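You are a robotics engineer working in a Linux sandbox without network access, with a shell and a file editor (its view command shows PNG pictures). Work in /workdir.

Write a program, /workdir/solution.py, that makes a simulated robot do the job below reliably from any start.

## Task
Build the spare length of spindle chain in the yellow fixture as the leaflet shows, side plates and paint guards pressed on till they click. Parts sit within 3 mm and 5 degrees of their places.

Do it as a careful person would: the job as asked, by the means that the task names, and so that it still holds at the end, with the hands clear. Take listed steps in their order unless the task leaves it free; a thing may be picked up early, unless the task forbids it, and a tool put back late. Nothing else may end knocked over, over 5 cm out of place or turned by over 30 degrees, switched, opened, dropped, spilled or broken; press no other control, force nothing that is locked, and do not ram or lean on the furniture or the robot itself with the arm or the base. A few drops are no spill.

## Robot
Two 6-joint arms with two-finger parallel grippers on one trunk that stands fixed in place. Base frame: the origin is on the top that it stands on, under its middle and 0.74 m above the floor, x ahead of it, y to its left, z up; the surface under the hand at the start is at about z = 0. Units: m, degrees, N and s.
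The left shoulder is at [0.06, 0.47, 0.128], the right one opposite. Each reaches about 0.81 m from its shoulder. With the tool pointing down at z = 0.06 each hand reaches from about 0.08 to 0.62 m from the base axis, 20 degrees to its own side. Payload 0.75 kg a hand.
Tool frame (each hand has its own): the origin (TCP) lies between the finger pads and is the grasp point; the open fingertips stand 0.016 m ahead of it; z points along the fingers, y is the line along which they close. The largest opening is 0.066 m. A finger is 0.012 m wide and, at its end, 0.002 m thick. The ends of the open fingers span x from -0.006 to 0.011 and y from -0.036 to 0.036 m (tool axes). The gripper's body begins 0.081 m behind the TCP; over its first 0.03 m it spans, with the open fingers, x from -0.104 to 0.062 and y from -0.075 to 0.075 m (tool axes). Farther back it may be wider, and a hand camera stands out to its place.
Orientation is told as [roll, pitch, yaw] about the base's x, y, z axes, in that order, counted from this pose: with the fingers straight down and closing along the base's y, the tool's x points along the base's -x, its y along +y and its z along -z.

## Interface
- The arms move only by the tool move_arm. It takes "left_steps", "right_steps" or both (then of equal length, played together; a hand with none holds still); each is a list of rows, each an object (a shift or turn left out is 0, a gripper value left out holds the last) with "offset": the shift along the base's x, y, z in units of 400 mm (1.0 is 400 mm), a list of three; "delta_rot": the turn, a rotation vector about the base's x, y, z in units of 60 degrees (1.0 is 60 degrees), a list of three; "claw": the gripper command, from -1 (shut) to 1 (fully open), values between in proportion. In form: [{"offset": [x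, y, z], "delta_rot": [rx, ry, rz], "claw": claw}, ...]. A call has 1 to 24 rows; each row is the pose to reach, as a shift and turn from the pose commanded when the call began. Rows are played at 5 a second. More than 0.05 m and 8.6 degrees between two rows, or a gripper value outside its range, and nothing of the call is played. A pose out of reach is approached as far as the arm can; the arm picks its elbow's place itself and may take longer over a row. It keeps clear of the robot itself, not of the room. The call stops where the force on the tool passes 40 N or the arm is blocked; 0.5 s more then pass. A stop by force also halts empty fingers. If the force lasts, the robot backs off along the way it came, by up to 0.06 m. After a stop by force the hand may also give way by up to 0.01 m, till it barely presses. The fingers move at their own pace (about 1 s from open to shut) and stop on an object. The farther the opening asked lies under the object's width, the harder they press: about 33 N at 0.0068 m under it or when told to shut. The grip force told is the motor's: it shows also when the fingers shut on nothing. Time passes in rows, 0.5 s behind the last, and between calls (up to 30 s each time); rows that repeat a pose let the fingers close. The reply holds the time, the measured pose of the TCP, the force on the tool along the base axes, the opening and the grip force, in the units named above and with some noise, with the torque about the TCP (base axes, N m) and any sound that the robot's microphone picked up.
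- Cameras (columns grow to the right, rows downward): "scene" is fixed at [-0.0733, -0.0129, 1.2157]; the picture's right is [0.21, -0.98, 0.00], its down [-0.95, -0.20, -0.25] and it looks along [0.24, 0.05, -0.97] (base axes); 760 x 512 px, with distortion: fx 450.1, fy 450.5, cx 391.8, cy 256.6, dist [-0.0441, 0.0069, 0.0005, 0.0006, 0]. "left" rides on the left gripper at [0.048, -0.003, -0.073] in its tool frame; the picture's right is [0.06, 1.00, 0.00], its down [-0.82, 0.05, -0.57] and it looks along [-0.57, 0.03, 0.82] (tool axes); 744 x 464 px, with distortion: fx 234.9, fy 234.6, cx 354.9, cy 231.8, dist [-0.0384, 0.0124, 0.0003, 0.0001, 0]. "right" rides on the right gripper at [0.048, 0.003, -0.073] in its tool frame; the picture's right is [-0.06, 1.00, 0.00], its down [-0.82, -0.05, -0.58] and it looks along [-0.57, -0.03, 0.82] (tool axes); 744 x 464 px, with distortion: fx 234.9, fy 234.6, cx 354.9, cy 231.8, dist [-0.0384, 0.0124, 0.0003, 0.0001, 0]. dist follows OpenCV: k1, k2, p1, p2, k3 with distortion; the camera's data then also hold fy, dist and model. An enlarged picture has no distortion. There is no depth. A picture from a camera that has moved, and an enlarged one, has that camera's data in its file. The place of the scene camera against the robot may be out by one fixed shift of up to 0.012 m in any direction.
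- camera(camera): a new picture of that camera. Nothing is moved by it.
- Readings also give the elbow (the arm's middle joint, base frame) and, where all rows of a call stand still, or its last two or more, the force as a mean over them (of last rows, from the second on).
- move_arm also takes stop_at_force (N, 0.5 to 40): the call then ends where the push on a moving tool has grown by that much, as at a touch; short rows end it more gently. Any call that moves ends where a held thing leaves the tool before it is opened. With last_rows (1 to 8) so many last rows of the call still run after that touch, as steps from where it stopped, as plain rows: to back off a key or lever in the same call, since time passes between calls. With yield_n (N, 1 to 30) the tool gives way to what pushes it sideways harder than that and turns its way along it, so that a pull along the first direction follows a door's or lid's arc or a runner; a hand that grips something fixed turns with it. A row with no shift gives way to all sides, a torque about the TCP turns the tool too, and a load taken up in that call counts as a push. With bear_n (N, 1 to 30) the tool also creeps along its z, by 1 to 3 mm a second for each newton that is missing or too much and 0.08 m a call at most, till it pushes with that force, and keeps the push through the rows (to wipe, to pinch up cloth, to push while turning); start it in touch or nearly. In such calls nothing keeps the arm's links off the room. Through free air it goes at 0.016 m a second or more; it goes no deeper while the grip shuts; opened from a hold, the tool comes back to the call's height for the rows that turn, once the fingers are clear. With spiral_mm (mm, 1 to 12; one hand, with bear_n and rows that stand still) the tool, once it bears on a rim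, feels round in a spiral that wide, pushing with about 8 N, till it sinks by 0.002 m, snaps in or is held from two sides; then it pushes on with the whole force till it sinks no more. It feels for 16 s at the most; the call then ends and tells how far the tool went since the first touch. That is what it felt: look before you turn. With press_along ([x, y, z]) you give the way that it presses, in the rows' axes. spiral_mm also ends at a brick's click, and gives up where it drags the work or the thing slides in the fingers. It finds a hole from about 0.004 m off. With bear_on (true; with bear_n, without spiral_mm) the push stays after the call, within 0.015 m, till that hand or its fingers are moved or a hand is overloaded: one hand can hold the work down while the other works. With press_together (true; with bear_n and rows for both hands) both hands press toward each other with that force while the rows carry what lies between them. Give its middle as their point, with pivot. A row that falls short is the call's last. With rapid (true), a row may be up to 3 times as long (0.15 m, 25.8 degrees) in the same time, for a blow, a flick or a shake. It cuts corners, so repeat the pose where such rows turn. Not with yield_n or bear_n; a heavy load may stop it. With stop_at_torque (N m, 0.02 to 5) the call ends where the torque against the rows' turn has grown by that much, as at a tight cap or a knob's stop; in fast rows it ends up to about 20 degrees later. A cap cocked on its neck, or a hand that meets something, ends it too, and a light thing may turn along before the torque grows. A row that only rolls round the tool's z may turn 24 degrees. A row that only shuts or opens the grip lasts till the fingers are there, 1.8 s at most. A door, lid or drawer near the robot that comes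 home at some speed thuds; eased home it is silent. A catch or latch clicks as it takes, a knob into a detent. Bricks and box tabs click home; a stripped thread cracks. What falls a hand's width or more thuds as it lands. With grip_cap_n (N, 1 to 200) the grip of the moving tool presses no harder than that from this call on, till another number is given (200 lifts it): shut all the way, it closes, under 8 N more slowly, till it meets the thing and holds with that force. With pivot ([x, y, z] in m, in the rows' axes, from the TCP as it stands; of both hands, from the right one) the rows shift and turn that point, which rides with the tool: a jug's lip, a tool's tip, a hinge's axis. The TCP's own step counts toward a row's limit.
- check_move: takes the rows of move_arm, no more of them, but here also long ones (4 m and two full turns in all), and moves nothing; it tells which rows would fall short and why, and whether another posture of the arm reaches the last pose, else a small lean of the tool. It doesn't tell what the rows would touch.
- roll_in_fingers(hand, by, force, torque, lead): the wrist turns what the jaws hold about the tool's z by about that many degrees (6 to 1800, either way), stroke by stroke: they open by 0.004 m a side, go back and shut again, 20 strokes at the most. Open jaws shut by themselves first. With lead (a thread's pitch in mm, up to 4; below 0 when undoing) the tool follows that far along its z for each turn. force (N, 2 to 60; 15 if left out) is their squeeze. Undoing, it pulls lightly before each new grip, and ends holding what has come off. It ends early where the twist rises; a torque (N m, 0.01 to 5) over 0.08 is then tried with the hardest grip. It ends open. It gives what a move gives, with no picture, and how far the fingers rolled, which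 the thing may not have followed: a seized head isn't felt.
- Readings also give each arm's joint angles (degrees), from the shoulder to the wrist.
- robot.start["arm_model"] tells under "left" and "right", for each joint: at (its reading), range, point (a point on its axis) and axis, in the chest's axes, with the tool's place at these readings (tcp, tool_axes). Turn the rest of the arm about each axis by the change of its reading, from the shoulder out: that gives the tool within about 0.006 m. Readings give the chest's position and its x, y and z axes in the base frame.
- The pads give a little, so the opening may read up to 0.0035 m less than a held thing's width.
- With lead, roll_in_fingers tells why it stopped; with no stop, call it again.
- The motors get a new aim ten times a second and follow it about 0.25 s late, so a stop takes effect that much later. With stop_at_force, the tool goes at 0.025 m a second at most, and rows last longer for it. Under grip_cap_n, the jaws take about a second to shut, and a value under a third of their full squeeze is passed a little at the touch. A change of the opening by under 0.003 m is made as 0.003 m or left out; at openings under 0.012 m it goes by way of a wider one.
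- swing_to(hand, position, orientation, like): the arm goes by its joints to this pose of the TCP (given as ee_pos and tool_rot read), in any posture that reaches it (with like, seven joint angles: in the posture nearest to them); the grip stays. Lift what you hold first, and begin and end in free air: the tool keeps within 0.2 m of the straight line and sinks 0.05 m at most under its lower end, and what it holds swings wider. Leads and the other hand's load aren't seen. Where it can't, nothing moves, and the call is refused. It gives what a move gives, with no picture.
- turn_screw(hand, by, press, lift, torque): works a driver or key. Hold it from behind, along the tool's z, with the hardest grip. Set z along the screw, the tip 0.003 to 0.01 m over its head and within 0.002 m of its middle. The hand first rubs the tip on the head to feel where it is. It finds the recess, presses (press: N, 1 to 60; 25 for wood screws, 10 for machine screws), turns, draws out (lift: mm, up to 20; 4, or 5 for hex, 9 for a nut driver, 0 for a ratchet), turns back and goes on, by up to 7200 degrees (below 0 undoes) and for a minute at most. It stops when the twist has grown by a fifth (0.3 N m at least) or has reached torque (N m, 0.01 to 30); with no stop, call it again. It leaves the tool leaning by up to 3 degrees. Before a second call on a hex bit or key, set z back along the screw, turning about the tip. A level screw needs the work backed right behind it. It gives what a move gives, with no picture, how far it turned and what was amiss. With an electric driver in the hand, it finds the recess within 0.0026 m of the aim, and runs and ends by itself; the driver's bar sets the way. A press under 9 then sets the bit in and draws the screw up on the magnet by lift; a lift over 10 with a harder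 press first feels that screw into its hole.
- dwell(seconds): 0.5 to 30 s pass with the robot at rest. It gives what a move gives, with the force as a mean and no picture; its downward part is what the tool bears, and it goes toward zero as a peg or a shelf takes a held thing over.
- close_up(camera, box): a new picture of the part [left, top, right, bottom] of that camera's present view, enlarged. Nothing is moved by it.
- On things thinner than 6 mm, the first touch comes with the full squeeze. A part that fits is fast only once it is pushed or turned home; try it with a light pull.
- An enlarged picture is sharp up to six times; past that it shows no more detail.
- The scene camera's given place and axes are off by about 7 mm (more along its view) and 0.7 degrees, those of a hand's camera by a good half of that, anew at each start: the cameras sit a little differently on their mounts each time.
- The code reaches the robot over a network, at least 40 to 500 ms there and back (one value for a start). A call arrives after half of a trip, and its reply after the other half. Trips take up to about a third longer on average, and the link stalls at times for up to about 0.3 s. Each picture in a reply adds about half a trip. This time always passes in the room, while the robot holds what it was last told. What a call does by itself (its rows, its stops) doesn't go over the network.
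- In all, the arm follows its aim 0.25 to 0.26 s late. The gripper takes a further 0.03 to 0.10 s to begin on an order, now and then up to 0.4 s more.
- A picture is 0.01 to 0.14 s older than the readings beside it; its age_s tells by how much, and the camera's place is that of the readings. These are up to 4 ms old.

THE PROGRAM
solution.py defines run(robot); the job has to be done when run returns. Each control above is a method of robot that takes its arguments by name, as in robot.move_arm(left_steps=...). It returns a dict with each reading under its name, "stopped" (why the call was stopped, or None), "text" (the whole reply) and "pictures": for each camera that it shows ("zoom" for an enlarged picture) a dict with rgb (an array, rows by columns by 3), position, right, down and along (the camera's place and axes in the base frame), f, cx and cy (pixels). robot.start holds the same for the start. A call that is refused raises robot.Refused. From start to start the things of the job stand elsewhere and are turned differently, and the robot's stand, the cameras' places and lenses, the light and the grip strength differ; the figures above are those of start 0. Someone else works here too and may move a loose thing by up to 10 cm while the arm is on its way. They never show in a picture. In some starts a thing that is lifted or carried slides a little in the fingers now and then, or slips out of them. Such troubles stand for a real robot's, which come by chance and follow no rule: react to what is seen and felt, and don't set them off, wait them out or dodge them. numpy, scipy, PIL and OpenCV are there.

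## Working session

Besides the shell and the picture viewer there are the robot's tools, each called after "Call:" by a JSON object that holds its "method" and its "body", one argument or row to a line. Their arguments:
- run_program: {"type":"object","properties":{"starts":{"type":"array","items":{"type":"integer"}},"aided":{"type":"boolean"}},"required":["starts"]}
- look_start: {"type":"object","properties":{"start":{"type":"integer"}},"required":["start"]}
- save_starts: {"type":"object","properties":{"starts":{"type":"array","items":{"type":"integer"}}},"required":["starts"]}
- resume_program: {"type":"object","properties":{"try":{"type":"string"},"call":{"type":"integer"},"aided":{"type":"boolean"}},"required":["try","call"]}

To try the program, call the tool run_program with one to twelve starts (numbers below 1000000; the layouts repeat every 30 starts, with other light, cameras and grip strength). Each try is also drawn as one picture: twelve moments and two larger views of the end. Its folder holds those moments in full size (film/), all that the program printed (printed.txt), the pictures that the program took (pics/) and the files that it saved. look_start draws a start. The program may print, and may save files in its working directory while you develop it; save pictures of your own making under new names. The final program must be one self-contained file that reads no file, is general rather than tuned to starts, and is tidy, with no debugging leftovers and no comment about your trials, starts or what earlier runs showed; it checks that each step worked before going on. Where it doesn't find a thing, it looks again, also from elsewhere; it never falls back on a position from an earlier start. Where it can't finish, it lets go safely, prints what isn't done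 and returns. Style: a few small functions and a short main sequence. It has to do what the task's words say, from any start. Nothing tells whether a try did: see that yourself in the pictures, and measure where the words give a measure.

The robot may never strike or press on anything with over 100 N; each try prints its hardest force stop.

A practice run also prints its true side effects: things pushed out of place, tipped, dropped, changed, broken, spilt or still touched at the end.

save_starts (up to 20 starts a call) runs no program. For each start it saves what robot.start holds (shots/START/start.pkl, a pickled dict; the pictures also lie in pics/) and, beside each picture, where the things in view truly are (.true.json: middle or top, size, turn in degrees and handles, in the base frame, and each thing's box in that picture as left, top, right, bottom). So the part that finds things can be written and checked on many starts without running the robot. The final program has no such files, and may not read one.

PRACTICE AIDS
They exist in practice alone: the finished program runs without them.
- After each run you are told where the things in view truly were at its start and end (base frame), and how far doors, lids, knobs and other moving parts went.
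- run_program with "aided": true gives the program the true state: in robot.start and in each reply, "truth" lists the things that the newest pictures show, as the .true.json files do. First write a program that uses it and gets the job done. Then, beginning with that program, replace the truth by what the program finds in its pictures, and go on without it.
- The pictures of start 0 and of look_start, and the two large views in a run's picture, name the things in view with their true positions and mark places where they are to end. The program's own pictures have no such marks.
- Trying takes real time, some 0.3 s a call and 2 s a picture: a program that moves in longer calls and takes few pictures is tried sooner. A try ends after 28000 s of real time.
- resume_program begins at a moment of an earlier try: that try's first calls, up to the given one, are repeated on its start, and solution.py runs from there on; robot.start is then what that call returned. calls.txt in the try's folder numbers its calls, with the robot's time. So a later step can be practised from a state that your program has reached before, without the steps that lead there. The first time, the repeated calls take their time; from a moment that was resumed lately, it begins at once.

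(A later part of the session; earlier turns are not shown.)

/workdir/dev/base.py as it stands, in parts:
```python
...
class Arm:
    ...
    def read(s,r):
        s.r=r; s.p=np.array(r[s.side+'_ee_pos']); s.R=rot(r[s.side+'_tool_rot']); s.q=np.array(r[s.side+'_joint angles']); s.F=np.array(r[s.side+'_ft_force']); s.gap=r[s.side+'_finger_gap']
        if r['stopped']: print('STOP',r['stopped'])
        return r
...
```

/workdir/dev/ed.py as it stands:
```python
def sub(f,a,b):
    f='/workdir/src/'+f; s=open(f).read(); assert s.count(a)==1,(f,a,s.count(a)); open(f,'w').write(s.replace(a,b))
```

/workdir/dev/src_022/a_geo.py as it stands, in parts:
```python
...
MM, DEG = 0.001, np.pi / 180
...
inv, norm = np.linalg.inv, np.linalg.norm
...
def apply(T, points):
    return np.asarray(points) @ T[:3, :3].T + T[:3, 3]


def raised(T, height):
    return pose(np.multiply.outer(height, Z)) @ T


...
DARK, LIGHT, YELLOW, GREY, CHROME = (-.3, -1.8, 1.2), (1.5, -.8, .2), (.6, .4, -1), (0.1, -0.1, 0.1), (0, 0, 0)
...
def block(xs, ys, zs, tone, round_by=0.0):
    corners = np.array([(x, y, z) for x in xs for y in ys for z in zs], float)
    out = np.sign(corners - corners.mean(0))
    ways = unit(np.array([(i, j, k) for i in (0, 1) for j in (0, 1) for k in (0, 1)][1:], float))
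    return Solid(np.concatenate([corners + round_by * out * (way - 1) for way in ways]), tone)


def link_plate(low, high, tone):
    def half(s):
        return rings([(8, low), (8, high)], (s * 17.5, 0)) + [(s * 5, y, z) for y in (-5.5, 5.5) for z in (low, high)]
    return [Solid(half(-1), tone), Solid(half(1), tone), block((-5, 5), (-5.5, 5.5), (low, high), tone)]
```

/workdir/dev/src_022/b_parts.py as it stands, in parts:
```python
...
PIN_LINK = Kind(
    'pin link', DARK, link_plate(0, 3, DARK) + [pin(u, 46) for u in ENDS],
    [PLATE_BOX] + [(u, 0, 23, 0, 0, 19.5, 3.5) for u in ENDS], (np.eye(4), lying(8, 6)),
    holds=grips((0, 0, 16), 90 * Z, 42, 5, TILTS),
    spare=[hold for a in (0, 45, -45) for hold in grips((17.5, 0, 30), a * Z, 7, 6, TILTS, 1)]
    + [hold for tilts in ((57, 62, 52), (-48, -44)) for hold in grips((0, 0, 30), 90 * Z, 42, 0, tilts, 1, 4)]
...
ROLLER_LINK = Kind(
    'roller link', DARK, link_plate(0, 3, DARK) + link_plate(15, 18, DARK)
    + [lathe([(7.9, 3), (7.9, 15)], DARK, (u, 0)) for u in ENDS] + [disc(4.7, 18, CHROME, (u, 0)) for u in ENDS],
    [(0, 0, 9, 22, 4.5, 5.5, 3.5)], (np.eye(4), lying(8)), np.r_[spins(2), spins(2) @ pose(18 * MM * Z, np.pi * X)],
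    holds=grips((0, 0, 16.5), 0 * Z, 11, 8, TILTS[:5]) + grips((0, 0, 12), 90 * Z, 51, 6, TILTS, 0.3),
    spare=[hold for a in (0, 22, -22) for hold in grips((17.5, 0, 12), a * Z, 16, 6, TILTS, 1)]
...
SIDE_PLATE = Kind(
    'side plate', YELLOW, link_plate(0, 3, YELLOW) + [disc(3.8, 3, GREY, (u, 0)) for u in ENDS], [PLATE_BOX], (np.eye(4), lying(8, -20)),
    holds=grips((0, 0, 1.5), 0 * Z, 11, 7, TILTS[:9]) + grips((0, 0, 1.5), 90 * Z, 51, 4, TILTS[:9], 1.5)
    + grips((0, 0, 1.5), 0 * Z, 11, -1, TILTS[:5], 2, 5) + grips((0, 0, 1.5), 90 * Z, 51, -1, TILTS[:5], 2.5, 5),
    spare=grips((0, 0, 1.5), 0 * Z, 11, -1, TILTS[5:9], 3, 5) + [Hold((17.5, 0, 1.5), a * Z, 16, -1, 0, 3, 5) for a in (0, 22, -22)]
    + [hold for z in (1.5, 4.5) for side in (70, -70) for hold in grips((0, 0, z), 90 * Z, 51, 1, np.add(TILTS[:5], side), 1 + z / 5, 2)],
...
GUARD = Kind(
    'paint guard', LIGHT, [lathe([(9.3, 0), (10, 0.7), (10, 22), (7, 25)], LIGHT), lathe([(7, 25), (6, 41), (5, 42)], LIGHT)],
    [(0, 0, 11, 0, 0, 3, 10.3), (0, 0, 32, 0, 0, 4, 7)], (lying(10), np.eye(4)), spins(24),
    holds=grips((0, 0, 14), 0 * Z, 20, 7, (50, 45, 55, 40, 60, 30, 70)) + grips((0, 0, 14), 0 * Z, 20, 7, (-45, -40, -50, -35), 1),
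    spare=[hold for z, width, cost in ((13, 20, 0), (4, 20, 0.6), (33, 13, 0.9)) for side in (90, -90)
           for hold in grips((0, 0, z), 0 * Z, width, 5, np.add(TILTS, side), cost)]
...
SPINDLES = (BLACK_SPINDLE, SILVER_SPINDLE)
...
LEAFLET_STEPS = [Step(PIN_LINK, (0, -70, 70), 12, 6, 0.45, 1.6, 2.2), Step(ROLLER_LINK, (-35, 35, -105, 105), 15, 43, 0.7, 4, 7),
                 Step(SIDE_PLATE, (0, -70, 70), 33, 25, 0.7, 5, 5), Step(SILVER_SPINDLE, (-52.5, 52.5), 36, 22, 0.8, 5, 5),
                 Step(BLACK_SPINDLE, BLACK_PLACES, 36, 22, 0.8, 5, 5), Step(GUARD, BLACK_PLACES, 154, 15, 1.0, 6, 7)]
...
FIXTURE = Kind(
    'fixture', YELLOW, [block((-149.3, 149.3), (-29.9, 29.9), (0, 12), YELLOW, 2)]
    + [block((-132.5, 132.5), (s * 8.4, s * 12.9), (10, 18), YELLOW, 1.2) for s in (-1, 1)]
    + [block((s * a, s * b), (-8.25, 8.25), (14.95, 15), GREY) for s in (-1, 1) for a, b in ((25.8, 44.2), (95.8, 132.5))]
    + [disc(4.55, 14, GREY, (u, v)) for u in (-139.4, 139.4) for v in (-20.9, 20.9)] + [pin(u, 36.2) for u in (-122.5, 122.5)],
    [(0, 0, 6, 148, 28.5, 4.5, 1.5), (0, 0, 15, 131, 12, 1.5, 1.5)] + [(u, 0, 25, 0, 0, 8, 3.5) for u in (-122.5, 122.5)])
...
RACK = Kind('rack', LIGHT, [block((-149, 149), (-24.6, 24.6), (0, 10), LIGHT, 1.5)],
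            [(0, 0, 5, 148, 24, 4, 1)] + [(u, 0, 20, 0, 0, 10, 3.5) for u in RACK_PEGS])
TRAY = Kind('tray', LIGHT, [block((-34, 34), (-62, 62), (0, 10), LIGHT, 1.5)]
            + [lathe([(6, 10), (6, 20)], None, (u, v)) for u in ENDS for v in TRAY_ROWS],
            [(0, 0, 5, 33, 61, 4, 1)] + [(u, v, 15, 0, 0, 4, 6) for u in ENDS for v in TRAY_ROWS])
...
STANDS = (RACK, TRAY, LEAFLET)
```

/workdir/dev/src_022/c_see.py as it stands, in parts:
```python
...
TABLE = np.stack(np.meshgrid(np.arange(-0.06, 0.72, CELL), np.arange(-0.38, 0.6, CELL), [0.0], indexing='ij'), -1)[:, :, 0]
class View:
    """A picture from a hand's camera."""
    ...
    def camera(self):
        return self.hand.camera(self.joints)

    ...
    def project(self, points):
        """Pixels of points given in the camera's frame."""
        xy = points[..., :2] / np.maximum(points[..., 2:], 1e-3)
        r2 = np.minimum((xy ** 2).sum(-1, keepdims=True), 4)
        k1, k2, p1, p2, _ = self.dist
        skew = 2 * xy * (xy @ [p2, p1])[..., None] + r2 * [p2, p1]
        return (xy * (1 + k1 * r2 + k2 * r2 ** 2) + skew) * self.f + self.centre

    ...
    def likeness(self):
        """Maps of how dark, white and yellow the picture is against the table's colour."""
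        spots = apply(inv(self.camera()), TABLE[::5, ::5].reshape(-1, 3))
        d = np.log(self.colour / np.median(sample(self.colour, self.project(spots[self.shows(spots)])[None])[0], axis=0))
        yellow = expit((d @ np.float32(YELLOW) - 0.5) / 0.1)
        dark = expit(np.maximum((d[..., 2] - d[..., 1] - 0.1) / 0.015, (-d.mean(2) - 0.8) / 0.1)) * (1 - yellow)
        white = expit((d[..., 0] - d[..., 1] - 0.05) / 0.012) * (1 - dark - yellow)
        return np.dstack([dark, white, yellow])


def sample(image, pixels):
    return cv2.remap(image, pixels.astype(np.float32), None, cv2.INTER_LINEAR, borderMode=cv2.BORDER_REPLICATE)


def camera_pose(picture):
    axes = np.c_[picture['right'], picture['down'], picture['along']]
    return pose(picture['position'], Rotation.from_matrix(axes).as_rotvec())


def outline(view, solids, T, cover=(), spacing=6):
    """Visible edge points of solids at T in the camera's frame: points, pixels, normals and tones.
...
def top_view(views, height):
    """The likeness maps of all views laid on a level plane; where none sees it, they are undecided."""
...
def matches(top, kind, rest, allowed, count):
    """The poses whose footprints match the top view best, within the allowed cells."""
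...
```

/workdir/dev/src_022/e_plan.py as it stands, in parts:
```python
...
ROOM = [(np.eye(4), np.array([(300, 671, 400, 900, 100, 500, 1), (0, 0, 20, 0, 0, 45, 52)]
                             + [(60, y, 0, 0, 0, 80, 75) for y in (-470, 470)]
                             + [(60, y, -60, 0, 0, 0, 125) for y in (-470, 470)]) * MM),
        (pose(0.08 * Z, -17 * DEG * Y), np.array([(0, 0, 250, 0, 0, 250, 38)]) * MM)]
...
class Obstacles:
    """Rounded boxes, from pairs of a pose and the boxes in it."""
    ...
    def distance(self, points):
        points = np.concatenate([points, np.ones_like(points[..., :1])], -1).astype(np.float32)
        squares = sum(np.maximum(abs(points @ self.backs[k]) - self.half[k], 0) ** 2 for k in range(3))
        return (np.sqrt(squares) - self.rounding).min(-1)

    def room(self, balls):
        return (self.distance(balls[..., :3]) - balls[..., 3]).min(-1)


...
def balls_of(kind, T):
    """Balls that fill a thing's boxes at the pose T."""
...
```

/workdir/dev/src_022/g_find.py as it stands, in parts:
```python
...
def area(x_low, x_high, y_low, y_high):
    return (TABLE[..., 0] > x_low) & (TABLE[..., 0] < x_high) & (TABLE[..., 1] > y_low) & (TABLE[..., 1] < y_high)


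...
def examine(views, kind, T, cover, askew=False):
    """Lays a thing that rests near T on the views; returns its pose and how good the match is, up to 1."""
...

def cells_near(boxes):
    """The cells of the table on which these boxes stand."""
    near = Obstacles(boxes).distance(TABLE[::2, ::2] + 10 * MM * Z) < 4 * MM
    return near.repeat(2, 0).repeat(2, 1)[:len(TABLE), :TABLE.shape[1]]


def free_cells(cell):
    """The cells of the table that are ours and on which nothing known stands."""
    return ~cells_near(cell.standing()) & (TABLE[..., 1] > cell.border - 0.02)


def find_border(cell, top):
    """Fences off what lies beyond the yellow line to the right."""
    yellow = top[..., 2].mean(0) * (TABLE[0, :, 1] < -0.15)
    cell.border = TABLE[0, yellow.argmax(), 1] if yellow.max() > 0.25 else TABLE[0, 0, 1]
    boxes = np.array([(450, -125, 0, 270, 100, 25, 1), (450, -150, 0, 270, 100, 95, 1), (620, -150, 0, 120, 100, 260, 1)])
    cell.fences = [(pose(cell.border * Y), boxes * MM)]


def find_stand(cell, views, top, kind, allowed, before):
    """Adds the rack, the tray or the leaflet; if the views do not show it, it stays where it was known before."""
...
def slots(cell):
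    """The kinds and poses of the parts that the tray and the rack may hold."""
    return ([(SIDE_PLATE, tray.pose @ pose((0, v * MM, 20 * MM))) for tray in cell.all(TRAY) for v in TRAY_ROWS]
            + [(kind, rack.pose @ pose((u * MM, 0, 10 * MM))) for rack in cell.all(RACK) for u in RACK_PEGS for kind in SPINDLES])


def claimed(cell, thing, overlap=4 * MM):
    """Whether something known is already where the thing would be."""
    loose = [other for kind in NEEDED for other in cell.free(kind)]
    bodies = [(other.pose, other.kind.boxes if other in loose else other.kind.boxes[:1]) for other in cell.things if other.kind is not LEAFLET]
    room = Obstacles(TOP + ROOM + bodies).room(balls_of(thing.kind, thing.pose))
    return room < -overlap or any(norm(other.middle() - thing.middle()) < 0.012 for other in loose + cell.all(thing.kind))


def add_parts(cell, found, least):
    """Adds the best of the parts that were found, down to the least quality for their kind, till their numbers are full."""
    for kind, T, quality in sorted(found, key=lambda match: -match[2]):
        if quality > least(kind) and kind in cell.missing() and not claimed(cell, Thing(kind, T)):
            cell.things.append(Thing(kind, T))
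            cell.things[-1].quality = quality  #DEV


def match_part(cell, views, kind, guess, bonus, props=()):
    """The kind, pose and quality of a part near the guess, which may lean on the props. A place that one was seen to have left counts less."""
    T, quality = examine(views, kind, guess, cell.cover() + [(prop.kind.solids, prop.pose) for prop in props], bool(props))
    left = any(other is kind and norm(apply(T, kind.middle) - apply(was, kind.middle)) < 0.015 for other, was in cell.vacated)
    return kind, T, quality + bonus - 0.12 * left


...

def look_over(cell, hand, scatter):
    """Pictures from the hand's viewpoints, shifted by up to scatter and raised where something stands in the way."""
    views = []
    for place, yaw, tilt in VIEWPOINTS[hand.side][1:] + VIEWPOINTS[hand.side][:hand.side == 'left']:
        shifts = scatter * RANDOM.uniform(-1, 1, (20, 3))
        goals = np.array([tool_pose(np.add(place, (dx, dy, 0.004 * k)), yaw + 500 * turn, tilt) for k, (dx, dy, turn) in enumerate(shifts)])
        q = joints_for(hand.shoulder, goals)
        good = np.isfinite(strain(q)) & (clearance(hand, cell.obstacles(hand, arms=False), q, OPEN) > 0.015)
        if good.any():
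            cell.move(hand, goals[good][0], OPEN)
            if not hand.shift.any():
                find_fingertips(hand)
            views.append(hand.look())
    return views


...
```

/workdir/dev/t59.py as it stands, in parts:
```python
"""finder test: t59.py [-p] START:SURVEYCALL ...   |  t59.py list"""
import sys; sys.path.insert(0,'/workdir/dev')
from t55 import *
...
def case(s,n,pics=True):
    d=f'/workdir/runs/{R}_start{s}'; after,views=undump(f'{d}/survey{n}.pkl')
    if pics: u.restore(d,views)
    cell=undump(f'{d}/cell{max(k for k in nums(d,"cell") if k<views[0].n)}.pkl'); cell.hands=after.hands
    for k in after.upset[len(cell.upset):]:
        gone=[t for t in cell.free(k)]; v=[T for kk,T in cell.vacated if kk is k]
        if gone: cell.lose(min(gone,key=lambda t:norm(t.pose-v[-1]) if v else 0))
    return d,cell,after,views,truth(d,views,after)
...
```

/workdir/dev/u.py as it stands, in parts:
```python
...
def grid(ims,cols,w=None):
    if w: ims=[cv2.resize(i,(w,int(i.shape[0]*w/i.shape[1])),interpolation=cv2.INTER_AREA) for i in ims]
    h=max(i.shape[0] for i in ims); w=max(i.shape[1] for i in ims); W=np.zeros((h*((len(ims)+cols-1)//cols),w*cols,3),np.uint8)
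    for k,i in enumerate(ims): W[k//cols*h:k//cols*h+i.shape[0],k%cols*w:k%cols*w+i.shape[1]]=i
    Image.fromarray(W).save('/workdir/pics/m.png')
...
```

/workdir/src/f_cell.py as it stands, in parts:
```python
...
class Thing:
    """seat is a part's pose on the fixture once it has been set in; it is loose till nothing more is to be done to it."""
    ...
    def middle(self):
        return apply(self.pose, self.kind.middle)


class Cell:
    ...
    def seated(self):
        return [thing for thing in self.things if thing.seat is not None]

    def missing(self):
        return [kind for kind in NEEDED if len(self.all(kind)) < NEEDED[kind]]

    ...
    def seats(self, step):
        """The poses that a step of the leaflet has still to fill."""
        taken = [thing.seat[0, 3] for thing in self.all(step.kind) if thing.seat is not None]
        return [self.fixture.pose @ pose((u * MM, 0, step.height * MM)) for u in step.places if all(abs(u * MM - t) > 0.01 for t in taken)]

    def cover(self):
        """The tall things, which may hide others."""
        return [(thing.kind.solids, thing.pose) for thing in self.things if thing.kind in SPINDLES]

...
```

View /workdir/pics/m.png

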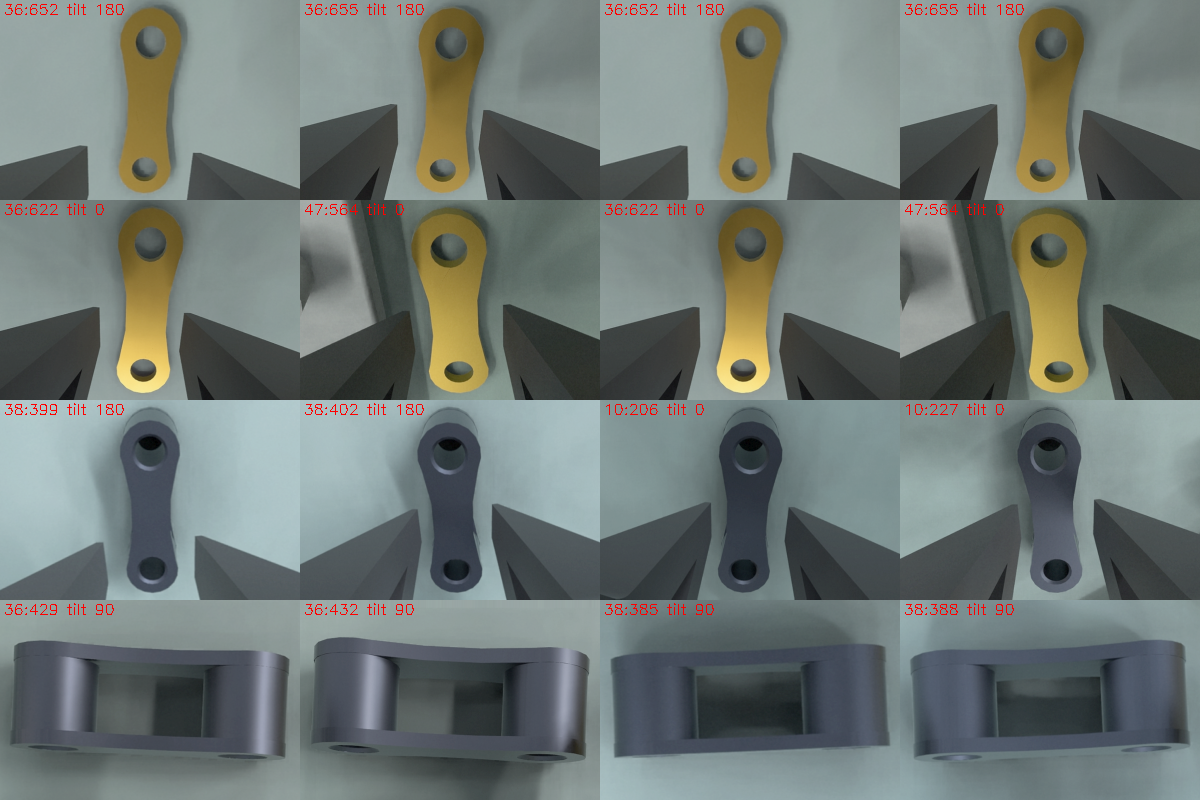

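```bash
cd /workdir
cat > /tmp/e5.py <<'E'
import sys; sys.path.insert(0,'/workdir/dev')
from ed import sub
sub('c_see.py','''        return np.dstack([dark, white, yellow])
''','''        return np.dstack([dark, white, yellow])

    def without(self, things):
        """The same view, with what these things account for taken out of its likeness maps."""
        view, masks, eye = copy(self), np.zeros((3, *self.size[::-1]), np.uint8), inv(self.camera())
        for thing, (mask, tone) in product(things, zip(masks, (DARK, LIGHT, YELLOW))):
            for solid in thing.kind.solids:
                points = apply(eye @ thing.pose, solid.points)
                if solid.tone is tone and points[:, 2].min() > 0.02:
                    cv2.fillConvexPoly(mask, cv2.convexHull(self.project(points).astype(np.int32)), 1)
        view.likeness = self.likeness * (1 - cv2.dilate(np.dstack(masks), np.ones((7, 7), np.uint8)))
        return view
''')
sub('b_parts.py',"""link_plate(0, 3, DARK) + link_plate(15, 18, DARK)
""","""link_plate(0, 3, DARK) + link_plate(15, 18, DARK) + [block((-14, 14), (-5, 5), (3, 15), DARK)]
""")
sub('g_find.py','''def cells_near(boxes):
    """The cells of the table on which these boxes stand."""
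    near = Obstacles(boxes).distance(TABLE[::2, ::2] + 10 * MM * Z) < 4 * MM''','''def cells_near(boxes, margin=4 * MM):
    """The cells of the table on which these boxes stand."""
    near = Obstacles(boxes).distance(TABLE[::2, ::2] + 10 * MM * Z) < margin''')
s=open('/workdir/src/g_find.py').read()
a=s.index('def match_part('); b=s.index('def look_over(')
s=s[:a]+'''def match_part(cell, views, kind, guess, bonus=0.0, props=()):
    """The kind, pose and quality of a part near the guess, which may lean on the props. A pose that one was seen to have left counts less."""
    T, quality = examine(views, kind, guess, cell.cover() + [(prop.kind.solids, prop.pose) for prop in props], bool(props))
    left = sum(other is kind and norm(apply(T, kind.middle) - apply(was, kind.middle)) < 8 * MM and abs(T[:3, 2] @ was[:3, 2]) > 0.8
               for other, was in cell.vacated)
    return kind, T, quality + bonus - 0.12 * left


def match_strays(cell, views, kind):
    """Matches for a lost part, which may lie any way up, on other things or leaning on them."""
    views, found = [view.without(cell.things) for view in views], []
    ours = ~cells_near(ROOM) & (TABLE[..., 1] > cell.border + (0.012 if kind is SIDE_PLATE else -0.02))
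    stands = cells_near([(thing.pose, thing.kind.boxes) for thing in cell.things if thing.kind in (FIXTURE, RACK, TRAY)], 0.025)
    for height, allowed, count in ((0, ours, 8), (11 * MM, ours & stands, 4), (22 * MM, ours & stands, 4)):
        top = top_view(views, height + 5 * MM)
        found += [match_part(cell, views, kind, raised(T, height)) for rest in kind.rests for T in matches(top, kind, rest, allowed, count)]
    for _, T, _ in sorted((match for match in found if not claimed(cell, Thing(*match[:2]), 8 * MM)), key=lambda match: -match[2])[:5]:
        props = [thing for thing in cell.things if Obstacles([(thing.pose, thing.kind.boxes)]).room(balls_of(kind, T)) < 0.012]
        found += [match_part(cell, views, kind, T, -0.05, props)] if props else []
    return found


def take_stock(cell, views):
    """Finds all anew that is not yet on the fixture: first where it is likely to be, then anywhere."""
    top, known = top_view(views, 5 * MM), [(thing.kind, thing.pose) for thing in cell.things if thing.seat is None]
    if cell.border is None:
        find_border(cell, top)
    cell.things = [cell.fixture] + cell.seated()
    for kind, allowed in zip(STANDS, (area(0.2, 0.7, -1, 1), area(0, 0.5, -1, 1), area(0.4, 0.7, -0.2, 0.55))):
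        find_stand(cell, views, top, kind, allowed, [T for other, T in known if other is kind])
    found = [match_part(cell, views, kind, T, 0.12) for kind, T in slots(cell) + known if kind in cell.missing()]
    add_parts(cell, found, lambda kind: 0.42 if kind in (SIDE_PLATE, *SPINDLES) and kind not in cell.upset else 0.75)
    free = free_cells(cell)
    found += [match_part(cell, views, kind, T) for kind in (PIN_LINK, ROLLER_LINK, GUARD) if kind in cell.missing() and kind not in cell.upset
              for T in matches(top, kind, kind.rests[0], free, 10)]
    add_parts(cell, found, lambda kind: 0.65 if kind in cell.upset else 0.42)
    for step in LEAFLET_STEPS:
        if step.kind in cell.missing() and step.kind in cell.upset:
            found += match_strays(cell, views, step.kind) + [match_part(cell, views, step.kind, T) for T in cell.seats(step)]
    add_parts(cell, found, lambda kind: 0.42 - 0.04 * cell.doubt)
    cell.found = found  #DEV
    return top  #DEV


'''+s[b:]
open('/workdir/src/g_find.py','w').write(s)
E
python3 /tmp/e5.py; (python3 dev/t59.py 34:320 14:435 41:466 35:99 41:117 > /tmp/a.txt 2>&1 &  python3 dev/t59.py 36:199 47:478 1:178 49:153 38:517 > /tmp/b.txt 2>&1; wait); cat /tmp/a.txt /tmp/b.txt | cut -c1-150
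```

```text
34:320 10 views 37s OK
14:435 10 views 24s OK
41:466 10 views 29s ['side@[246. -68.  17.] size[51. 16.  3.] MISSING']
     0.85 [ 176. -259.   22.] up1.00 USED claimed
     0.82 [ 176. -256.   27.] up1.00  claimed
     0.71 [ 268. -258.   21.] up1.00 USED claimed
     0.69 [ 268. -250.   27.] up1.00  claimed
     0.65 [ 134. -298.    5.] up0.94 USED claimed
35:99 10 views 33s ['pin @[200. -87.   6.] size[51. 16. 46.] err[3. 4. 0.] q0.51 up-0.11']
     0.84 [132. 232.  23.] up1.00 USED claimed
     0.75 [416.  67.  23.] up1.00 USED claimed
     0.52 [244. -88.   2.] up-0.29  claimed
     0.51 [203. -83.   6.] up-0.11 USED claimed
     0.40 [204. -84.  15.] up-0.11  claimed
41:117 10 views 25s OK
36:199 10 views 30s OK
47:478 10 views 28s ['side@[ 181. -216.   12.] size[51. 16.  3.] MISSING']
     0.88 [ 231. -213.    1.] up1.00 USED claimed
     0.73 [ 180. -214.   12.] up1.00  claimed
     0.63 [ 178. -219.    2.] up1.00  claimed
     0.58 [ 183. -212.   19.] up0.34  claimed
     0.56 [521. 302.   9.] up0.34 USED claimed
1:178 10 views 35s ['pin @[220.  28.  12.] size[51. 16. 46.] MISSING']
     0.49 [277.  70.  -2.] up-0.43  claimed
     0.43 [277.  47.   2.] up-0.41  claimed
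     0.40 [277.  80.   4.] up-0.40  claimed
     0.40 [276. 107.   1.] up-0.37  claimed
     0.37 [274.  68.   6.] up-0.11  claimed
49:153 10 views 32s ['pin @[200.   5.  23.] size[51. 16. 46.] MISSING']
     0.27 [ 385. -311.   17.] up-0.10  
     0.26 [ 450. -168.   16.] up-0.10  
     0.25 [ 448. -168.   28.] up-0.10  
     0.25 [ 393. -311.   16.] up-0.07  claimed
     0.24 [ 453. -124.   28.] up-0.10  
38:517 10 views 25s ['side@[ 271. -267.   22.] size[51. 16.  3.] MISSING']
     0.75 [ 224. -267.   25.] up1.00 USED claimed
     0.68 [ 503. -284.   22.] up0.11 USED claimed
     0.66 [ 496. -278.   31.] up0.34  
     0.64 [ 269. -265.   25.] up1.00  
     0.61 [ 495. -285.   20.] up0.34  claimed
```

```bash
cd /workdir; cat > dev/t61.py <<'E'
import sys; sys.path.insert(0,'/workdir/dev')
from t59 import *
ims=[]
for a in sys.argv[1:]:
    s,n=a.split(':'); d,cell,after,views,tr=case(s,int(n)); kind=after.upset[-1]
    cs=[c for name,c,t in tr if name==kind.name and not any(norm(x.middle()-c)<.008 for x in cell.seated())]
    c=max(cs,key=lambda c:min([norm(t.middle()-c) for t in after.free(kind)]+[1]))
    i,j=np.unravel_index(norm(TABLE-c*(1,1,0),axis=2).argmin(),TABLE.shape[:2]); vs=[v.without(after.things) for v in views]
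    for V,h in ((views,5),(vs,5),(vs,16),(vs,27)):
        ims.append(cv2.resize((top_view(V,h*MM)[i-35:i+35,j-35:j+35]*255).clip(0,255).astype(np.uint8),None,fx=4,fy=4,interpolation=0))
u.grid(ims,4)
E
rm -f pics/m.png; python3 dev/t61.py 49:153 1:178
```

```text
(no output)
```

View /workdir/pics/m.png

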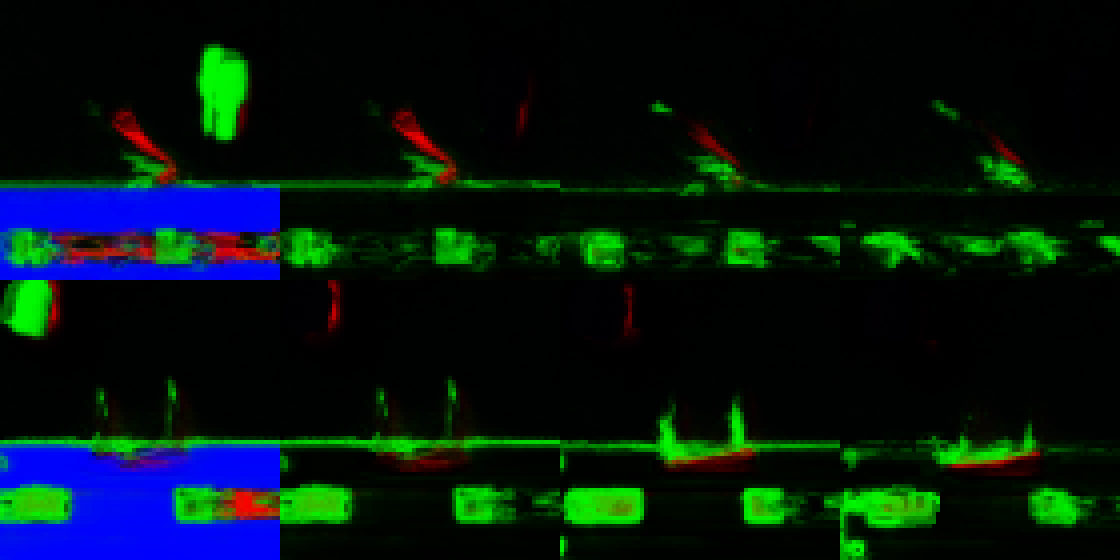

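```bash
cd /workdir && ls && wc -l src/*.py
```

```text
dev
peek.py
pics
runs
shots
solution.py
src
start0
  119 src/a_geo.py
   51 src/b_kin.py
  137 src/b_parts.py
   10 src/build.py
  240 src/c_see.py
  157 src/d_hand.py
  116 src/e_plan.py
  127 src/f_cell.py
  173 src/g_find.py
  178 src/h_take.py
  191 src/i_set.py
  100 src/j_main.py
 1599 total
```

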